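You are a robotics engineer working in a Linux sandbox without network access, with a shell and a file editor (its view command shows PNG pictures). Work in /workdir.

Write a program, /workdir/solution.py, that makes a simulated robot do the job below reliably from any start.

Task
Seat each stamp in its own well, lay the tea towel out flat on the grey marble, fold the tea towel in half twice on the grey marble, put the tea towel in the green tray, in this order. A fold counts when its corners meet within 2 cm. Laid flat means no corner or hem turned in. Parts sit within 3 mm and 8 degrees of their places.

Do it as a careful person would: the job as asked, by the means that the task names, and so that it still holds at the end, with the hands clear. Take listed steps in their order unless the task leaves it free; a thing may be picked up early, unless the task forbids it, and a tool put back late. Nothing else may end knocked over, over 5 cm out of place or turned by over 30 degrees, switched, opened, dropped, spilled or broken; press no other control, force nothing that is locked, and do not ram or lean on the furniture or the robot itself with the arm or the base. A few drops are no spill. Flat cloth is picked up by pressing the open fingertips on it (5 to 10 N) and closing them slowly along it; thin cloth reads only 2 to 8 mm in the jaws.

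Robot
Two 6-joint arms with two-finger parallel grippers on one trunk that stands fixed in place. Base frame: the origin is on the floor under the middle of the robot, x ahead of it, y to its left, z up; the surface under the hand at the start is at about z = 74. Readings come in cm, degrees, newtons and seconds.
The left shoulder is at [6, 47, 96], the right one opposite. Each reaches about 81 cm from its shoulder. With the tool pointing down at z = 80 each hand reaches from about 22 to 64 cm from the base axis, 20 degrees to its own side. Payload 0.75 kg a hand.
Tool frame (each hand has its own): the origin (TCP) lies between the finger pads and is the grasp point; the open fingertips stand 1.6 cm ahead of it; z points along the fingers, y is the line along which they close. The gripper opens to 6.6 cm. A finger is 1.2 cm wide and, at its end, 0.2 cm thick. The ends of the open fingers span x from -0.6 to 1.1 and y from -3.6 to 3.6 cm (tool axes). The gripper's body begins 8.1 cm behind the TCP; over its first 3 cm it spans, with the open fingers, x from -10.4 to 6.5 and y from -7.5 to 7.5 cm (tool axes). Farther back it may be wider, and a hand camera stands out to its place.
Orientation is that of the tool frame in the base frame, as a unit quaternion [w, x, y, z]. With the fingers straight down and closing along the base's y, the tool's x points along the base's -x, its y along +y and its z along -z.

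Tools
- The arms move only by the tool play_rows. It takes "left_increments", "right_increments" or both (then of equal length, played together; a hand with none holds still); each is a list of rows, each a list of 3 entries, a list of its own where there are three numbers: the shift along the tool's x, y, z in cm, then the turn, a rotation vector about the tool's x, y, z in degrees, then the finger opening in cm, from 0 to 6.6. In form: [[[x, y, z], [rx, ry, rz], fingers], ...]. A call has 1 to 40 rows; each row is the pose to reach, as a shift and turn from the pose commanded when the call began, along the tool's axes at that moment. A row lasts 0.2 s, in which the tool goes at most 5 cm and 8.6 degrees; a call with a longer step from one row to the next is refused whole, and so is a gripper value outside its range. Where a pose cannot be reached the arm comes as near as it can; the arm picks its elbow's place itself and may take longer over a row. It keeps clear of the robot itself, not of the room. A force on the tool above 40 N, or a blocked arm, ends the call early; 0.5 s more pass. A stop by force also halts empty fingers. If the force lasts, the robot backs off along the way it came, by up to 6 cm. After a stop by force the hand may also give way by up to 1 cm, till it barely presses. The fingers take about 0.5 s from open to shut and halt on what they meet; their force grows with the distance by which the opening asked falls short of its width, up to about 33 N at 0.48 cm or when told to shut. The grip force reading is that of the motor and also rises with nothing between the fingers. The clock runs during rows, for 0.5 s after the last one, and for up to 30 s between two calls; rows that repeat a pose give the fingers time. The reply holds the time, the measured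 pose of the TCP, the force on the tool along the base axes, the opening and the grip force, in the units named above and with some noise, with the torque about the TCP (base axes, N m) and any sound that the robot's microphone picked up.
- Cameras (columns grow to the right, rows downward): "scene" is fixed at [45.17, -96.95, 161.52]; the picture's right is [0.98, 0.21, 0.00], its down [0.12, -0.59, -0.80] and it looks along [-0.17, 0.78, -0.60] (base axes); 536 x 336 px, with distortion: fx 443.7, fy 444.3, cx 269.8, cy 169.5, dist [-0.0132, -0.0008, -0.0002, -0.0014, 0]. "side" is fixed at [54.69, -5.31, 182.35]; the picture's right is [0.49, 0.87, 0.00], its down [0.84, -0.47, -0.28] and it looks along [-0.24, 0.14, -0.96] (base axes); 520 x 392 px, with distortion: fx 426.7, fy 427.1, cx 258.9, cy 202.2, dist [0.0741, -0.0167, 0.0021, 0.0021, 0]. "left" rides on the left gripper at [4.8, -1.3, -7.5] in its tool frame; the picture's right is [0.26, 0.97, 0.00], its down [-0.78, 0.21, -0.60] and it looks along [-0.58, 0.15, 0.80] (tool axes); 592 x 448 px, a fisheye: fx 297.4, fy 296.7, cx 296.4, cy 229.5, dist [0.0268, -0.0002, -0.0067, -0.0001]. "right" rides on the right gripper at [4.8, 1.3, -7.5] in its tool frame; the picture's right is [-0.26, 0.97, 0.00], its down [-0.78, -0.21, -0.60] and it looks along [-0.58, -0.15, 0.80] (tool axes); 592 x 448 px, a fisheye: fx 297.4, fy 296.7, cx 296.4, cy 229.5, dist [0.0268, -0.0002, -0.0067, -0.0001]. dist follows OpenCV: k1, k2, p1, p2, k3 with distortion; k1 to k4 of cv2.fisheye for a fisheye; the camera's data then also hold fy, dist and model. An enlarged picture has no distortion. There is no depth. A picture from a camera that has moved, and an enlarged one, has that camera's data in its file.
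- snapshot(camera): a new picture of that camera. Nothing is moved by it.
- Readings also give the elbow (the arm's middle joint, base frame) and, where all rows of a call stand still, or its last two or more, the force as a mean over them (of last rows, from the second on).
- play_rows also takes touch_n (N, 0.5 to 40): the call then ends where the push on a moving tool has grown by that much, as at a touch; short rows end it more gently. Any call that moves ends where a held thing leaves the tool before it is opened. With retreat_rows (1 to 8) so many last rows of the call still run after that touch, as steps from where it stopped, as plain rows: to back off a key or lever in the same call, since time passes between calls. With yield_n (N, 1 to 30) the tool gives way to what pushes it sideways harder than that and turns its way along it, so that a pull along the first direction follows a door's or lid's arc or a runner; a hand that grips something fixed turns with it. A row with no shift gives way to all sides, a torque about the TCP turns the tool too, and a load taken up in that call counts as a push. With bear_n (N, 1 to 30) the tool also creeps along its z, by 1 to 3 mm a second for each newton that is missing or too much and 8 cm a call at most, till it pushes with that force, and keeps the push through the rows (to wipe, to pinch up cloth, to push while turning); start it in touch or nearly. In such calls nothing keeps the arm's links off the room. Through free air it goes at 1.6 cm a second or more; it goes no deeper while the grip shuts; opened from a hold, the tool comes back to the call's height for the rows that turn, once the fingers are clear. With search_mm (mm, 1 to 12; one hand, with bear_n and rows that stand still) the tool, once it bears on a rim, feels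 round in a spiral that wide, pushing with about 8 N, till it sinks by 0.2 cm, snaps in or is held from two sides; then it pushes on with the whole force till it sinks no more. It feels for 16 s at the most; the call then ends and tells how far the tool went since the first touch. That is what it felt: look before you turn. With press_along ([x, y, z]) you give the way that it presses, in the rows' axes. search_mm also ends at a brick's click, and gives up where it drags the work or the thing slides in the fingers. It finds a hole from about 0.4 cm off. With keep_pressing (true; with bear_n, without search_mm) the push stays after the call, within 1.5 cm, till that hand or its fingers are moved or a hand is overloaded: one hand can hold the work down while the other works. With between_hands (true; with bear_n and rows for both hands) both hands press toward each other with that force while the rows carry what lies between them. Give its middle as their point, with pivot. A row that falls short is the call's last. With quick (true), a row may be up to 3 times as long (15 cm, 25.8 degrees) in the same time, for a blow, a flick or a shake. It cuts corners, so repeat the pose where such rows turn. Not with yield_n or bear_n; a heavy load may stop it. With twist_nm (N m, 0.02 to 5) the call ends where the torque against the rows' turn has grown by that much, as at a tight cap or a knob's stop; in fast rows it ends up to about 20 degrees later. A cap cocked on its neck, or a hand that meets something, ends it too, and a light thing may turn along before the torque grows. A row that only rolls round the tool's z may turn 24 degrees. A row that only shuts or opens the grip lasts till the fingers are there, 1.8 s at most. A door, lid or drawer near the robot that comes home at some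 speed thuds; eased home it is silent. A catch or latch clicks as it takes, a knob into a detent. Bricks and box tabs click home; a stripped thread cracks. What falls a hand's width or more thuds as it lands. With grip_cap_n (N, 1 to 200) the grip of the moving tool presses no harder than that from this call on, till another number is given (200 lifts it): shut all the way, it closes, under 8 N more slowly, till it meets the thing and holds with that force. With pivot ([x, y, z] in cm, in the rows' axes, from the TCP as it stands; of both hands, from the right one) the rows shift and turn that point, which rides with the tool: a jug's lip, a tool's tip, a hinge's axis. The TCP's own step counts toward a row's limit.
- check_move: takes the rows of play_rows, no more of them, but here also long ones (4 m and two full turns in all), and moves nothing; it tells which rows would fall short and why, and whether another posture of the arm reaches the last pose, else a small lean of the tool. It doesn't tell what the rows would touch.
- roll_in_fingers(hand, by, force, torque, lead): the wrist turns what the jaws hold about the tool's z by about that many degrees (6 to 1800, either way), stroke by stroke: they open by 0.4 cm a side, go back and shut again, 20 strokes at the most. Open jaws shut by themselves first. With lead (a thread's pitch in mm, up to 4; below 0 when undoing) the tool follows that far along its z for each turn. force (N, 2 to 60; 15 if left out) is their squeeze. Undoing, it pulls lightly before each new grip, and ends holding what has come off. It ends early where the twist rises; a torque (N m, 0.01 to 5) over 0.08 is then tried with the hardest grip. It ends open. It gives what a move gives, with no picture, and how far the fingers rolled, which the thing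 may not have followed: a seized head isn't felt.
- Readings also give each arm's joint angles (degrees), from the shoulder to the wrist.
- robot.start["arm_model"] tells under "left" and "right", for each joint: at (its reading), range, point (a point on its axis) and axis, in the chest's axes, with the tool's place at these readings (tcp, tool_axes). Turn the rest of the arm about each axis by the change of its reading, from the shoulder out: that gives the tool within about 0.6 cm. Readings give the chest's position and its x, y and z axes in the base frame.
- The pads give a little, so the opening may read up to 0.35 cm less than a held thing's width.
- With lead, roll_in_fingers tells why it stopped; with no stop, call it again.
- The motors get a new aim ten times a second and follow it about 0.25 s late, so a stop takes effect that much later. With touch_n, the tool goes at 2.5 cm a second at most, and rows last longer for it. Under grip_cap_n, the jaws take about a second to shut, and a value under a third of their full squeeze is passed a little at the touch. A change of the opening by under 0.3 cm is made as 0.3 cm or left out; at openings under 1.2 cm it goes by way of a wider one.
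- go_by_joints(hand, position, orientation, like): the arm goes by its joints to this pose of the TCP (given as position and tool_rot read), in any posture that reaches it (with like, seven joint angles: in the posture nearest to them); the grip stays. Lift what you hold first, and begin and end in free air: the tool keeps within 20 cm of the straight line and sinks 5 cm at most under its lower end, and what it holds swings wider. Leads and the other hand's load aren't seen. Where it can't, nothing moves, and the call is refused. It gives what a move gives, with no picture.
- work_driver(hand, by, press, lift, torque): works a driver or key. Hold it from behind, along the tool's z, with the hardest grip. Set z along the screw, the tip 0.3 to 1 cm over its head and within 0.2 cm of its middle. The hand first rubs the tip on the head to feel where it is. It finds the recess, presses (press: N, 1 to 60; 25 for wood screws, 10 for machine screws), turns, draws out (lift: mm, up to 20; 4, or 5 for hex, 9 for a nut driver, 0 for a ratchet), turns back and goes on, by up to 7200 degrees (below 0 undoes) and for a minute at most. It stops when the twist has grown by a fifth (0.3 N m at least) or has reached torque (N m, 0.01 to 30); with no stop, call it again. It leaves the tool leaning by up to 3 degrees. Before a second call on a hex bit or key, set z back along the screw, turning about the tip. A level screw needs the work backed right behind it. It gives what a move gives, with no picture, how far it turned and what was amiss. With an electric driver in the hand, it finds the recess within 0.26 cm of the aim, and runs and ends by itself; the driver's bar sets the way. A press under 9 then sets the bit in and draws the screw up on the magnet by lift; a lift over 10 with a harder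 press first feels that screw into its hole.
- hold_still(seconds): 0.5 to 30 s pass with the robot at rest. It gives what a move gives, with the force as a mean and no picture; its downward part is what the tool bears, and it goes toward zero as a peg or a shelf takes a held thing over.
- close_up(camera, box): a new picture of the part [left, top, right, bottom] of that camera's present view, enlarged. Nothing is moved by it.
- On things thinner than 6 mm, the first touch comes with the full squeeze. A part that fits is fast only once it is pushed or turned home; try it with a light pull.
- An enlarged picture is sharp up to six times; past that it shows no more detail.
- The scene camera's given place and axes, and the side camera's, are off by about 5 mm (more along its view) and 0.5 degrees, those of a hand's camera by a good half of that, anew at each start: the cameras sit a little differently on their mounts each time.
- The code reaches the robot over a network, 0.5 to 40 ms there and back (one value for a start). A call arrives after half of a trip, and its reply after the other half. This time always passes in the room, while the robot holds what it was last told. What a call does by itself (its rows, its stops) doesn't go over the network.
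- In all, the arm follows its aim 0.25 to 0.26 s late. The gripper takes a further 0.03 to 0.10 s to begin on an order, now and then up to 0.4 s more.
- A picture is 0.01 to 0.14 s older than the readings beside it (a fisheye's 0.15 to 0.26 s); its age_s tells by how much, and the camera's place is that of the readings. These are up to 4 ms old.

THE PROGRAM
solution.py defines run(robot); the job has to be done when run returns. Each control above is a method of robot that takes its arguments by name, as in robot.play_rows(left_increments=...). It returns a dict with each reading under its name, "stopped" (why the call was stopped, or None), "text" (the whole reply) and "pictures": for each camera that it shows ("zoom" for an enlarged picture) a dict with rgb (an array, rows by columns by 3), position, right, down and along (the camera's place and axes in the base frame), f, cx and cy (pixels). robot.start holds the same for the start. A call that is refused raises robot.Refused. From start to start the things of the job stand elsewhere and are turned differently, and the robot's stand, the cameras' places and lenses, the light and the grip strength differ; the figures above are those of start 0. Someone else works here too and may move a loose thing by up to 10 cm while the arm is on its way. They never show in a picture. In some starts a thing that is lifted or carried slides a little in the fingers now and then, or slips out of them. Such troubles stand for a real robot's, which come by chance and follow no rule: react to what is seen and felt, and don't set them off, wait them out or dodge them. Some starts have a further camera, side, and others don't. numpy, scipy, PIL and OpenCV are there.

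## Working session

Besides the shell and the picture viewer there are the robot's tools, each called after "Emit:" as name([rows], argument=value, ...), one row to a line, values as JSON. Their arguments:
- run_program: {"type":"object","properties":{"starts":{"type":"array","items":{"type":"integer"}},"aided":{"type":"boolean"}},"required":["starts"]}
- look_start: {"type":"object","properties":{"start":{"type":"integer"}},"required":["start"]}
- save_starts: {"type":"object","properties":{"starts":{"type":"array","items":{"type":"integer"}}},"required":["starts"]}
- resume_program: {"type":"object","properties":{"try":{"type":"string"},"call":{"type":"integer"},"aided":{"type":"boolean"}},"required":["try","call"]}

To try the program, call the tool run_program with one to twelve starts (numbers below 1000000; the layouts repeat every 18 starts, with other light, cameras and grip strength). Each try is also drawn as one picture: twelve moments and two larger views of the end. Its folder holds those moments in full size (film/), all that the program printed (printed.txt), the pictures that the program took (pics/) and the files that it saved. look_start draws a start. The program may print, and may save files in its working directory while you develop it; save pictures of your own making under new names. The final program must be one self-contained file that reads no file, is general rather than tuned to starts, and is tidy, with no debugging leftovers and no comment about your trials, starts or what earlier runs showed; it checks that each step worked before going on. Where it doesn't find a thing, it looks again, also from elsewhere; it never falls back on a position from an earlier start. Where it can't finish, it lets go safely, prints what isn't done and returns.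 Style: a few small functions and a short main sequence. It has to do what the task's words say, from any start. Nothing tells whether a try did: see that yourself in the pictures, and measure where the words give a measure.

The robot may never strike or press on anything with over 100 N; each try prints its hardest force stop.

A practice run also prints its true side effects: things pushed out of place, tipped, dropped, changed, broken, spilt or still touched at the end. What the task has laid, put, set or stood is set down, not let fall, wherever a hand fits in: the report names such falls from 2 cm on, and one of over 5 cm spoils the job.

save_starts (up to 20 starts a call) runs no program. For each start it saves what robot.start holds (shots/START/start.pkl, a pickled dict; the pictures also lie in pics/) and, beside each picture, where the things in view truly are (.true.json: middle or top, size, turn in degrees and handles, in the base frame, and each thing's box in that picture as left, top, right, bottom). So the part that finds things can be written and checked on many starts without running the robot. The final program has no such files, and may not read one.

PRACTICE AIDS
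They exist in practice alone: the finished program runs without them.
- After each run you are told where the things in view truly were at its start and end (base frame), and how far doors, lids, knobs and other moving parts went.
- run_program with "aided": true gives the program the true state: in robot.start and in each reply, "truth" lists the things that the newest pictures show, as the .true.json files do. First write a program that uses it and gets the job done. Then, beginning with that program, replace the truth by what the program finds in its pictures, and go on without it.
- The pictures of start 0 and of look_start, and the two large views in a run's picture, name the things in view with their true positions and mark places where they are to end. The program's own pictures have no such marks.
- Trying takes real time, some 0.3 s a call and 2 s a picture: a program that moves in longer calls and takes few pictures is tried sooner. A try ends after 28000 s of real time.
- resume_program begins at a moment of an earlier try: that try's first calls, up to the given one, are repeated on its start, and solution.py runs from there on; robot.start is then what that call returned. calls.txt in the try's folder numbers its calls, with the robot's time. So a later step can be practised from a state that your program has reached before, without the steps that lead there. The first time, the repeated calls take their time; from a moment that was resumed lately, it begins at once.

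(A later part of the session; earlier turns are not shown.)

```bash
cd /workdir; ls; ls runs | tail -30; python3 dev/brief.py runs/072_start* | cut -c1-220 | head -300
```

```text
dev
locks
mont.py
pics
runs
shots
solution.py
start0
070_start4
070_start5
070_start6
070_start7
070_start8
070_start9
071_start0
071_start1
071_start10
071_start11
071_start12
071_start14
071_start15
071_start16
071_start2
071_start6
071_start8
071_start9
072_start0
072_start1
072_start10
072_start11
072_start12
072_start15
072_start16
072_start17
072_start2
072_start6
072_start8
072_start9
runs/072_start0 
  66s SURVEY 0.24 mis18.54 18.54 z[0.0,0.0,0.0,2.7] | L:c0@2.6/w3.4/l1 ok[0.26]; 0.73,1,36; none; 
  !the fingers met something beside the towel; starting anew
  
  160s SURVEY 0.29 mis19.53 19.53 z[0.7,0.4,2.4,0.0] | 
  !FAILED Trouble('the towel could not be laid flat')
  END 160 /887
runs/072_start1 
  65s SURVEY 0.21 mis18.63 18.63 z[0.0,0.0,0.0,1.5] | L:c0@2.7/w3.4/l0 ok[0.26]; 0.82,1,30; none; none; R:c2@0.9/w3.4/l3 ok[0.26]; 0.9,1,12; span48.0; 
  190s SURVEY 0.54 mis9.4 9.4 z[0.2,0.0,1.8,0.2] | L:c3@3.4/w3.4/l1 ok[0.13]; L:c3@3.5/w4.2/l1 ok[0.22]; 0.82,-1,-138; span40.7; 
  267s SURVEY 0.97 mis1.03 12.31 z[2.1,0.4,1.1,0.0] | 
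  !middle line {'left': array([52.34, 23.87]), 'right': array([26.28, 25.59])}
  
  !note: 276.9 play_rows ["right hand out of reach, approached as far as the arm can: row 7 (row 7: the arm would
  
  289s SURVEY 0.97 mis1.02 12.28 z[2.1,0.4,1.1,0.0] | 
  !middle line {'left': array([52.32, 23.87]), 'right': array([26.34, 25.57])}
  
  !note: 297.7 play_rows ["right hand out of reach, approached as far as the arm can: row 7 (row 7: the arm would
  
  310s SURVEY 0.97 mis1.01 12.27 z[2.1,0.4,1.1,0.0] | 
  !middle line {'left': array([52.33, 23.88]), 'right': array([26.37, 25.58])}
  
  !note: 318.3 play_rows ["right hand out of reach, approached as far as the arm can: row 7 (row 7: the arm would
  
  330s SURVEY 0.97 mis0.95 12.31 z[2.1,0.4,1.1,0.0] | 
  !middle line {'left': array([52.38, 23.85]), 'right': array([26.37, 25.58])}
  
  !note: 339.5 play_rows ["right hand out of reach, approached as far as the arm can: row 9 (row 9: the arm would
  
  352s SURVEY 0.97 mis1.01 12.3 z[2.1,0.4,1.1,0.0] | 
  !middle line {'left': array([52.34, 23.87]), 'right': array([26.37, 25.62])}
  
  !note: 360.4 play_rows ["right hand out of reach, approached as far as the arm can: row 7 (row 7: the arm would
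  
  372s SURVEY 0.97 mis0.99 12.3 z[2.1,0.4,1.1,0.0] | 
  !FAILED Trouble('the towel could not be brought into reach')
  END 372 /1633
runs/072_start10 
  67s SURVEY 0.21 mis16.19 15.58 z[0.0,0.0,0.0,3.4] | L:c0@2.2/w3.4/l0 ok[0.27]; 0.68,1,36; none; none; none; none; none; none; none; none; R:c2@1.5/w3.4/l1 ok[0.26]; 0.77,1,0; span48.0; 
  277s SURVEY 0.5 mis11.6 11.6 z[3.1,0.5,2.7,0.3] | L:c3@2.1/w3.4/l0 ok[0.38]; 0.55,-1,-96; span40.6; 
  327s SURVEY 0.49 mis10.71 10.71 z[0.0,0.0,0.3,0.2] | 
  !FAILED Trouble('the towel could not be laid flat')
  END 327 /1661
runs/072_start11 
  65s SURVEY 0.2 mis17.84 17.84 z[0.0,0.0,0.0,3.7] | L:c0@2.1/w3.4/l1 ok[0.27]; 0.83,1,24; none; none; none; none; none; none; none; none; none; none; 
  !no trailing corner of the towel was found; starting anew
  
  244s SURVEY 0.22 mis21.51 21.51 z[3.3,0.5,0.0,2.3] | 
  !FAILED Trouble('the towel could not be laid flat')
  END 244 /1248
runs/072_start12 
  65s SURVEY 0.21 mis19.98 19.98 z[0.0,0.0,0.0,1.3] | L:c0@1.4/w3.4/l1 ok[0.24]; 0.81,1,30; R:c2@1.2/w3.4/l1 ok[0.24]; 0.86,1,0; span47.9; 
  161s SURVEY 0.54 mis11.91 11.91 z[5.3,0.9,0.5,0.0] | L:c3@2.8/w3.4/l1 ok[0.24]; 0.72,-1,-138; span40.5; 
  211s SURVEY 0.98 mis0.72 12.33 z[0.2,0.0,0.1,0.0] | 
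  !middle line {'left': array([54.1 , 13.14]), 'right': array([28.08, 14.39])}
  
  234s SURVEY 0.97 mis1.29 12.57 z[0.2,0.0,0.1,0.0] | 
  !middle line {'left': array([54.62, 12.57]), 'right': array([28.54,  9.71])}
  
  255s SURVEY 0.97 mis1.53 12.67 z[0.1,0.0,0.1,0.0] | 
  !middle line {'left': array([54.55, 12.53]), 'right': array([28.61,  9.37])}
  L:c2@20.1/w3.4/l7 ok[0.24]; R:c1@19.7/w3.4/l15 ok[0.24]; L:c1@23.7/w6.4/l1 ok[0.41]; 
  !note: 346.9 play_rows ['right hand out of reach, approached as far as the arm can: row 14 (row 14: the arm wou
  
  !FAILED Trouble('the fingers met something beside the towel')
  END 349 None
runs/072_start15 
  65s SURVEY 0.2 mis16.98 15.54 z[0.0,0.0,0.0,3.1] | L:c0@2.8/w3.4/l1 ok[0.15]; 0.6,1,30; none; none; none; none; none; none; none; none; none; R:c2@1.8/w3.4/l23 ok[0.23]; 0.64,1,24; span42.2; 
  274s SURVEY 0.53 mis11.96 4.61 z[0.0,0.0,0.3,0.0] | L:c0@2.9/w3.4/l1 ok[0.27]; 0.79,-1,-90; span40.8; 
  323s SURVEY 0.63 mis16.25 11.46 z[0.0,0.0,0.0,0.3] | 
  !FAILED Trouble('the towel could not be laid flat')
  END 323 /1704
runs/072_start16 
  66s SURVEY 0.21 mis18.19 18.19 z[0.0,0.0,0.0,2.0] | L:c0@2.2/w3.4/l1 ok[0.29]; 0.83,1,30; none; none; none; none; none; none; none; none; none; none; 
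  !no trailing corner of the towel was found; starting anew
  
  245s SURVEY 0.27 mis17.93 17.93 z[2.0,0.0,0.0,0.7] | 
  !FAILED Trouble('the towel could not be laid flat')
  END 245 /1220
runs/072_start17 
  67s SURVEY 0.21 mis17.41 17.41 z[0.0,0.1,0.0,2.4] | L:c0@1.8/w3.4/l1 ok[0.23]; 0.85,1,36; none; none; none; none; none; none; none; none; none; none; 
  !no trailing corner of the towel was found; starting anew
  
  249s SURVEY 0.3 mis13.29 13.29 z[0.2,0.0,0.4,0.0] | 
  !FAILED Trouble('the towel could not be laid flat')
  END 249 /1240
runs/072_start2 
  68s SURVEY 0.2 mis16.63 16.56 z[0.0,0.0,0.0,2.5] | none; L:c2@0.8/w3.4/l1 ok[0.26]; 0.82,1,-126; none; none; R:c0@2.6/w3.4/l11 ok[0.26]; 0.71,1,6; span48.0; 
  191s SURVEY 0.57 mis8.46 8.46 z[2.1,0.0,0.4,0.6] | L:c1@1.2/w3.4/l1 ok[0.3]; 0.76,-1,-138; span40.7; 
  243s SURVEY 0.97 mis0.87 12.13 z[0.1,0.3,0.2,0.0] | 
  !middle line {'left': array([53.25, 22.06]), 'right': array([27.24, 23.06])}
  
  267s SURVEY 0.82 mis6.76 12.79 z[0.1,0.2,-0.3,0.3] | 
  !middle line {'left': array([51.57, 20.26]), 'right': array([27.8 , 11.25])}
  
  288s SURVEY 0.82 mis6.86 12.42 z[0.1,0.2,-0.6,0.4] | 
  !middle line {'left': array([51.44, 20.07]), 'right': array([27.89, 10.69])}
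  L:c1@20.2/w3.4/l1 ok[0.22]; R:c3@10.3/w3.4/l15 ok[0.26]; R:c3@22.4/w6.4/l17 ok[0.3]; L:c3@11.9/w6.4/l1 ok[0.44]; 
  ![421.8s/1975s] shut left at [40.92 11.46 76.27] off [ 0.11 -0.23  0.36] F[-13.5, 5.5, 8.5] gap 0.33 q[ 32  58 
  
  !shut [[23.9,20.0,74.1],[25.6,21.6,74.1],[25.8,23.7,74.3],[26.4,22.8,74.1]] 77.3 MAX 4.2 01/23 2.3 1.1 03/12 3.
  ok[0.3]; 
  !end [[34.0,45.5,76.2],[32.2,45.7,75.1],[29.8,45.8,74.7],[30.7,46.5,74.6]] 77.2 MAX 4.5 01/23 2.1 1.1 03/12 3.8
  
  !tray  {'centre': [39.6, 56.6, 75.1], 'yaw': -78.0, 'tilt': 0, 'foot_top_z': [74.0, 76.2]}
  END 423 /1979
runs/072_start6 
  65s SURVEY 0.22 mis17.27 17.27 z[0.0,0.0,0.0,2.7] | L:c0@1.9/w3.4/l1 ok[0.25]; 0.68,1,18; none; none; none; R:c2@1.4/w3.4/l1 ok[0.25]; 0.93,1,24; span48.0; 
  188s SURVEY 0.5 mis7.65 6.89 z[0.4,0.0,2.4,0.0] | L:c3@2.9/w3.4/l1 ok[0.25]; 0.67,-1,-132; span40.7; 
  238s SURVEY 0.96 mis0.99 12.08 z[0.6,0.1,0.8,0.0] | 
  !middle line {'left': array([53.47, 15.3 ]), 'right': array([27.3 , 16.51])}
  
  261s SURVEY 0.98 mis0.96 12.57 z[0.6,0.1,0.8,0.0] | 
  !middle line {'left': array([53.63, 14.58]), 'right': array([27.58, 10.44])}
  
  282s SURVEY 0.97 mis1.54 12.76 z[0.6,0.1,0.7,0.0] | 
  !middle line {'left': array([53.57, 14.47]), 'right': array([27.68,  9.66])}
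  L:c3@20.3/w3.4/l1 ok[0.25]; R:c1@20.3/w3.4/l15 ok[0.28]; L:c1@23.8/w6.4/l1 ok[0.32]; R:c1@12.8/w6.4/l9 ok[0.39]; 
  ![426.2s/1954s] shut left at [40.31 12.13 76.18] off [ 0.05 -0.12  0.27] F[-15.9, 8.6, 7.4] gap 0.39 q[ 32  58 
  
  !shut [[26.2,1.6,74.1],[25.7,2.0,74.3],[24.4,2.0,74.2],[25.5,1.6,74.7]] 76.5 MAX 1.8 01/23 0.7 1.3 03/12 0.9 1.
  ok[0.35]; 
  !end [[50.5,41.7,74.5],[50.3,41.5,74.7],[50.4,40.7,74.8],[50.8,41.9,75.1]] 76.0 MAX 1.3 01/23 0.3 1.3 03/12 0.7
  
  !tray  {'centre': [39.9, 48.6, 75.1], 'yaw': -92.0, 'tilt': 0, 'foot_top_z': [74.0, 76.2]}
  END 427 /1958
runs/072_start8 
  65s SURVEY 0.21 mis16.26 16.26 z[0.0,0.0,0.0,2.9] | L:c0@2.4/w3.4/l13 ok[0.27]; 0.84,1,30; none; none; none; none; R:c2@2.7/w3.4/l1 ok[0.42]; 0.64,1,18; span47.8; 
  209s SURVEY 0.53 mis9.47 9.47 z[0.0,0.2,1.8,0.0] | L:c3@2.4/w3.4/l1 ok[0.27]; 0.73,-1,-126; span40.2; 
  258s SURVEY 0.85 mis3.82 11.18 z[0.3,0.0,0.0,0.0] | 
  !FAILED Trouble('the towel could not be laid flat')
  END 258 /1501
runs/072_start9 
  64s SURVEY 0.2 mis17.91 17.91 z[0.0,0.0,0.0,3.3] | L:c0@1.9/w3.4/l1 ok[0.27]; 0.65,1,30; none; none; none; none; R:c2@6.0/w3.4/l7 ok[0.35]; 0.62,1,30; span46.6; 
  211s SURVEY 0.64 mis9.6 11.34 z[0.1,0.0,2.8,0.2] | L:c3@2.6/w3.4/l1 ok[0.23]; 0.78,-1,-126; span40.7; 
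  260s SURVEY 0.75 mis9.71 12.67 z[0.3,0.0,0.0,0.0] | 
  !FAILED Trouble('the towel could not be laid flat')
  END 260 /1561
```

```bash
cd /workdir; wc -l dev/src/*.py; cat dev/src/e_cloth.py
```

```text
  427 dev/src/a_core.py
  154 dev/src/b_stampsee.py
  214 dev/src/c_stamps.py
  147 dev/src/d_clothsee.py
  341 dev/src/e_cloth.py
  170 dev/src/f_fold.py
 1453 total
# ---------------------------------------------------------------- handling cloth

TIPS = vec(0.25, 0, FINGERTIP)
INWARD = {"left": -90, "right": 90}
INSET = 1.2
BLUE_LENGTH = LENGTH - WHITE_STRIPE
SPAN = BLUE_LENGTH - 2 * INSET


def box(middle, half):
    return np.array([at(middle + np.multiply(half, signs), TABLE) for signs in itertools.product((-1, 0, 1), repeat=2)])


def out_of_view(arms, hand, pose, points):
    """By how many pixels points would lie outside of the picture or behind the fingertips, with the tool at this pose."""
    camera = carried(arms.camera(hand), arms.pose(hand), pose)
    tips = project(camera, pose[0] + pose[1].apply([[1.1, -3.3, FINGERTIP], [1.1, 3.3, FINGERTIP]]))
    spots = project(camera, points)
    return max(0, -3 * spots.min(), (spots[:, 1] - np.polyval(np.polyfit(*tips.T, 1), spots[:, 0])).max())


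def overlook(arms, hand, points, yaw=0):
    """A picture of these points, from as low and as nearly overhead as will show them best."""
    centre, yaw, views = points.mean(0)[:2], yaw + 15 * SIGN[hand], []
    for height, back in itertools.product(range(87, 130, 5), range(-2, 24, 3)):
        place = at(centre - back * way(yaw) - max(height - 93, 0) / 2.5 * way(heading(hand, centre)), height)
        turn = upright(hand, place, yaw)
        if room(hand, place, turn) >= 5 and place[0] > 10:
            views.append((out_of_view(arms, hand, (place, turn), points), place, turn))
            if views[-1][0] == 0:
                break
    if not views:
        raise Trouble("there is no place to look from")
    arms.fingers(hand, OPEN)
    arms.jump(hand, *min(views, key=lambda view: view[0])[1:])
    return arms.look(hand, points)


def find_tray(arms, near):
    for offset in ((0, 0), (0, 0), (0, 14), (0, -16), (0, -32)):
        seen = see_tray(overlook(arms, "left", box(near + offset, TRAY / 2 + 3), -90))
        if seen and np.abs(seen[1] - TRAY).max() < 1.5:
            return seen[0], seen[2]
        near = seen[0] if seen else near
    raise Trouble("the green tray was not found")


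class Site:
    """Where the marble and the tray are, and the stretch of marble that the tray leaves free."""

    def __init__(self, arms):
        arms.park("right")
        sightings = []
        for y in (15, 30, 0, -15):
            sightings.append(see_marble(overlook(arms, "left", box(vec(41, y), MARBLE / 2 + 2))))
            self.marble, contrast = max(sightings, key=lambda seen: seen[1])
            if contrast > 0.12:
                break
        self.tray, self.tray_turn = find_tray(arms, self.marble + [0, 32])
        self.edge = self.marble[0] - MARBLE[0] / 2 - 2
        self.low = self.marble[1] - MARBLE[1] / 2
        self.middle = min(self.marble[1], (self.low + placed(box(vec(0, 0), TRAY / 2 - [1, 0]), np.r_[self.tray, 0, self.tray_turn, 0, 0])[:, 1].min()) / 2)

    def off_tray(self, places):
        """How far outside of the tray's rim places are."""
        return (np.abs((places - self.tray) @ np.transpose([way(self.tray_turn), way(self.tray_turn + 90)])) - TRAY / 2).max(-1)

    def is_open(self, spot):
        """Whether the fingers can come down on the worktop here."""
        return spot[0] > self.edge + 5.6 and spot[1] > self.low + 0.3 and self.off_tray(spot) > 1


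def survey(arms, site):
    """The towel as it lies on the marble."""
    if not holds_cloth(arms, "right"):
        arms.park("right")
    pictures = [overlook(arms, "left", box(site.marble + [side * 10.5, 0], (10.5, MARBLE[1] / 2 + 1))) for side in (-1, 1)]
    return Towel(pictures, site.marble - MARBLE / 2 - [6, 2], site.marble + MARBLE / 2 + 6)


def tips_at(hand, point, yaw=None, lean=0):
    """The stop of a path that has the fingertips at a point."""
    turn = upright(hand, point + [0, 0, FINGERTIP], yaw, lean)
    return point - turn.apply(TIPS), turn, None


def tips_of(pose):
    return pose[0] + pose[1].apply(TIPS)


def yaw_of(arms, hand):
    """The yaw that the hand would have if it were set upright."""
    x, y, _, _ = arms.goal(hand)[1].as_quat()
    return wrap(2 * np.degrees(np.arctan2(-x, y)))


def lean_of(arms, hand):
    return np.degrees(np.arccos(min(-arms.goal(hand)[1].apply([0, 0, 1])[2], 1)))


def carry(arms, paths, step=2.0):
    """Follow paths with cloth in the hands."""
    if not arms.follow(paths, step):
        raise Trouble("the arms were held up")
    if not all(holds_cloth(arms, hand) for hand in paths):
        raise Trouble("the towel slipped out of the fingers")


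def holds_cloth(arms, hand):
    return arms.grip[hand] == 0 and arms.gap(hand) > 0.07


def pinch_turn(hand, spot, yaw, towards, least=0, most=34):
    """The most upright turn, leaning toward one of these bearings, with which the fingertips reach a spot."""
    turns = (tool(yaw, lean, toward) for lean in np.arange(least, most + 1, 2) for toward in towards)
    return next((turn for turn in turns if room(hand, at(spot, TABLE) - turn.apply(TIPS), turn) >= 4), None)


def pinch(arms, hand, spot, turn, width, force=6, astride=0):
    """Press the open fingertips on the cloth and close them along it. Unless they are to stand astride something
    so many cm high, they come down shut and open at the bottom, which pushes overhanging folds aside."""
    point = at(spot - 0.3 * way(heading(hand, spot)), TABLE + 0.6 + astride) - turn.apply(TIPS)
    over = point + [0, 0, 5]
    high = at(over, max(arms.goal(hand)[0][2], over[2]))
    arms.follow({hand: [(high, upright(hand, high), width if astride else 0.6), (over, turn, None)]})
    if not arms.sink(hand, point, 1.3 + astride):
        raise Trouble("the fingers met something beside the towel")
    arms.fingers(hand, width, width)
    press = dict(bear_n=force, press_along=turn.inv().apply([0, 0, -1]).tolist())
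    arms.fingers(hand, *[width] * 5, **press)
    for _ in range(3):
        if arms.fingers(hand, arms.gap(hand) * 2 / 3, arms.gap(hand) / 3, 0, 0, **press):
            break
    arms.grip[hand] = 0


def lift(arms, hand, by=3):
    """Raise the pinched cloth a little. False if the hand comes up empty."""
    arms.shift(hand, vec(0, 0, by), step=1)
    for either in HANDS:
        arms.recover_aim(either)
    return holds_cloth(arms, hand)


def let_go(arms, *hands, ahead=(0, 0)):
    """Open the fingers and draw them off the cloth, over the edge that they held."""
    def stop(hand, by, lean):
        return tips_at(hand, tips_of(arms.goal(hand)) + by, yaw_of(arms, hand), lean)[:2]
    arms.follow({hand: [(None, None, 2.0)] * 3 + [(*stop(hand, at(ahead, 1.2), lean_of(arms, hand)), None)] for hand in hands}, step=0.8)
    arms.follow({hand: [(*stop(hand, vec(0, -3 * SIGN[hand], 8), 10), OPEN)] for hand in hands})


def set_down(arms, site):
    """Lower whatever the hands still hold onto the marble, and open them."""
    holding = [hand for hand in HANDS if holds_cloth(arms, hand)]
    for hand in HANDS:
        if hand not in holding:
            arms.follow({hand: [(None, None, 3.0), (at(arms.goal(hand)[0], max(arms.goal(hand)[0][2], 88)), None, OPEN)]})
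            arms.park(hand)
    if holding:
        places = {"left": vec(38, site.middle + 8), "right": vec(34, site.low + 10)}
        arms.follow({hand: [tips_at(hand, at(places[hand], z), INWARD[hand]) for z in (100, TABLE + 5)] for hand in holding})
        let_go(arms, *holding)


# ---------------------------------------------------------------- spreading the towel

def corner_grip(site, hand, corner, width=3.4, narrow=False):
    """Spot and turn for pinching up a corner; None if that is out of reach. The fingers close across the long hem,
    or along it where only a narrow strip lies free."""
    if narrow:
        spot, yaw = corner.place + (width / 2 - 0.7) * corner.along + 0.95 * corner.across, bearing(corner.across) - 10
    else:
        spot, yaw = corner.place + INSET * corner.along + (width / 2 - 0.5) * corner.across, bearing(corner.along)
    yaw = heading(hand, spot) + np.clip(wrap(yaw - heading(hand, spot)), -167, 167)
    turn = pinch_turn(hand, spot, yaw, [yaw, yaw + 180])
    return (spot, turn) if turn is not None and site.is_open(spot) else None


def take_corner(arms, site, hand, near, reach, suits, narrow=False):
    """Pick up the best corner that a close look shows within some cm of a place; gives it, or None."""
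    for width in (3.4, 4.2, 5.0):
        for _ in range(3):
            picture = view_from_above(arms, hand, near, 89 + reach / 2, 0, box(near, reach + 6))
            corners = [c for c in Towel([picture], near - reach - 8, near + reach + 8).corners()
                       if c.score > 0.4 and norm(c.place - near) < reach and suits(c) and corner_grip(site, hand, c, width, narrow)]
            if not corners:
                return None
            corner, centred = corners[0], norm(corners[0].place - near) < 4
            near, reach = corner.place, 5
            if centred:
                break
        pinch(arms, hand, *corner_grip(site, hand, corner, width, narrow), width, force=2 * width)
        if lift(arms, hand) and arms.gap(hand) > 0.14:
            return corner
        arms.fingers(hand, OPEN)
    return None


def take_fold(arms, site, towel):
    """Pinch the towel with the left hand as far out from its middle as the fingers have room."""
    inner = towel.points[cv2.erode(np.uint8(towel.shape), disc(2)) > 0][::7, :2]
    for spot in inner[np.argsort(-norm(inner - towel.places.mean(0)))]:
        yaw = heading("left", spot)
        turn = pinch_turn("left", spot, yaw, [yaw])
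        if turn is not None and site.is_open(spot) and site.off_tray(spot) > 3:
            view_from_above(arms, "left", spot, 90)
            pinch(arms, "left", spot, turn, 5.5, force=10, astride=1.4)
            return lift(arms, "left")
    return False


def raise_towel(arms, site, towel):
    """Lift the towel; where it lies against the tray, it is drawn straight up and clear from there, so that the tray stays."""
    clear = site.off_tray(towel.places)
    spot, top = (towel.places[clear < 0.5].mean(0) + [0, 2], 63) if clear.min() < 0.5 else (arms.goal("left")[0], 40)
    carry(arms, {"left": [tips_at("left", at(spot, TABLE + z), yaw_of(arms, "left")) for z in (22, top)]})


def take_first_corner(arms, site, towel):
    """Pick the towel up with the left hand, by a corner if it shows one, and best far from the tray."""
    def suits(corner):
        return corner.score > 0.5 and corner.sense > 0
    places = [towel.outline[site.off_tray(towel.outline).argmax()]] + [corner.place for corner in towel.corners() if suits(corner)]
    places = [place for place in places if norm(place - SHOULDER["left"][:2]) < 70][:3]
    arms.park("right")
    if not any(take_corner(arms, site, "left", place, 7, suits, narrow=True) for place in places) and not take_fold(arms, site, towel):
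        raise Trouble("the towel could not be picked up")


def take_trailing_corner(arms, site):
    """The left hand lets the towel hang and draws its lower end up over the worktop's edge; the right takes the corner
    there. Until that corner lands with the same face up as the first, the towel is hung again and turned."""
    start = vec(site.edge - 2.5, np.clip(site.low + 3, -8, -2))

    def held(offset, z, spin):
        return tips_at("left", at(start + offset, TABLE + z), heading("left", start + offset) + spin)

    def suits(corner):
        toward = bearing(tips_of(arms.goal("left"))[:2] - corner.place)
        return corner.sense > 0 and corner.score > least and 5 < wrap(toward - bearing(corner.along)) < 75
    for spin, least in ((-42, 0.7), (5, 0.7), (-90, 0.6), (50, 0.6), (-135, 0.5)):
        arms.park("right")
        before = wrap(yaw_of(arms, "left") - heading("left", arms.goal("left")[0]))
        carry(arms, {"left": [held((out, 0), 54, before + share * (spin - before)) for out, share in ((12, 0), (5, 0.5), (0, 1))]}, step=3)
        arms.wait(1)
        carry(arms, {"left": [held((0, 0), 45, spin), held((12, 5.6), 42, spin)]})
        for pull in ((34.5, 28), (40.5, 26)):
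            carry(arms, {"left": [held(pull, 31, spin)]})
            if take_corner(arms, site, "right", start + [12, 10], 12, suits):
                return
    raise Trouble("no trailing corner of the towel was found")


def stretch(arms, right, most):
    """Hang the towel between the hands and part them until it is taut; gives their distance then."""
    def apart(pose):
        return norm(tips_of(pose("left")) - tips_of(pose("right")))
    first = np.clip(apart(arms.pose) - 1, 26, most - 5)
    ends = {"right": right, "left": right + [0, first, 0]}
    halfway = {hand: at((tips_of(arms.goal(hand)) + ends[hand]) / 2, TABLE + 24) for hand in HANDS}
    carry(arms, {hand: [tips_at(hand, halfway[hand], INWARD[hand] + wrap(yaw_of(arms, hand) - INWARD[hand]) / 2),
                        tips_at(hand, ends[hand], INWARD[hand])] for hand in HANDS})
    lags = []
    for span in np.linspace(first, most, int((most - first) / 1.4) + 2)[1:]:
        carry(arms, {"left": [tips_at("left", right + [0, span, 0], INWARD["left"])], "right": [(None, None, None)]})
        lags.append(span - apart(arms.pose))
        if lags[-1] > min(lags) + 0.8:
            break
    return apart(arms.pose)


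def lay(arms, site, right, most, away):
    """Stretch what the hands hold and lay it down, trailing: from over the worktop's edge outward, or from afar inward."""
    path = AWAY if away else INWARDS
    span = stretch(arms, vec(site.edge + (8 if away else 30), right, TABLE + 33), most) - 0.6
    widths = [span if z > 5 else min(span, SPAN) for _, z in path]
    carry(arms, {hand: [tips_at(hand, vec(site.edge + x, right + (hand == "left") * width, TABLE + z), INWARD[hand])
                        for (x, z), width in zip(path, widths)] for hand in HANDS}, step=2)


AWAY = [(4, 29.5), (-4, 28.5), (-4, 23), (3, 20.5), (23.5, 4.5), (33.5, 1.5)]
INWARDS = [(41, 30), (34, 25), (15, 8), (7.5, 1.5)]


def take_long_edge(arms, site, towel):
    """Lay the heap down double along a diagonal; the right hand keeps its corner, and the left takes the tip of the upper flap."""
    take_first_corner(arms, site, towel)
    raise_towel(arms, site, towel)
    take_trailing_corner(arms, site)
    lay(arms, site, site.low + 1.5, 48, away=False)
    let_go(arms, "left")
    towel, kept = survey(arms, site), tips_of(arms.goal("right"))[:2]

    def suits(corner):
        chord = kept - corner.place
        return corner.sense < 0 and 32 < norm(chord) < LENGTH and corner.along @ unit(chord) > 0.8
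    distant = towel.outline[norm(towel.outline - kept) > 36]
    places = [corner.place for corner in towel.corners() if suits(corner)][:2] + list(distant[np.argsort(-distant[:, 0])[:1]])
    if not any(take_corner(arms, site, "left", place, 5, suits) for place in places):
        raise Trouble("no long edge of the towel lies free")


def long_edge(site, towel):
    """Two corners with a whole long edge between them, if the hands can reach them; a far edge before a near one."""
    corners = [corner for corner in towel.corners() if corner.score > 0.6]
    edges = []
    for left, right in itertools.permutations(corners, 2):
        chord = left.place - right.place
        if (abs(norm(chord) - BLUE_LENGTH) < 2.5 and chord[1] > 20 and min(right.along @ unit(chord), -left.along @ unit(chord)) > 0.9
                and right.sense != left.sense and corner_grip(site, "left", left) and corner_grip(site, "right", right)):
            edges.append({"right": right, "left": left})
    return max(edges, key=lambda edge: min(corner.score for corner in edge.values()), default=None)


def spread(arms, site):
    """Lay the towel out flat; gives how it then lies."""
    for _ in range(ROUNDS[0]):
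        towel = survey(arms, site)
        if towel.misfit(BLUE_LENGTH, WIDTH) < 1.5:
            return towel
        try:
            edge = long_edge(site, towel)
            if not edge:
                take_long_edge(arms, site, towel)
            elif not all(take_corner(arms, site, hand, corner.place, 4, lambda seen: seen.sense == corner.sense) for hand, corner in edge.items()):
                raise Trouble("the corners of the towel were not caught")
            away = not edge or edge["right"].sense > 0
            lay(arms, site, site.middle - SPAN / 2, SPAN + 0.5, away)
            let_go(arms, *HANDS, ahead=(2 if away else -1.5, 0))
        except Trouble as trouble:
            print(f"{trouble}; starting anew")
            set_down(arms, site)
    towel = survey(arms, site)
    if towel.misfit(BLUE_LENGTH, WIDTH) < 1.6:
        return towel
    raise Trouble("the towel could not be laid flat")


ROUNDS = [2]
HOOK = [lambda tag: None]
```

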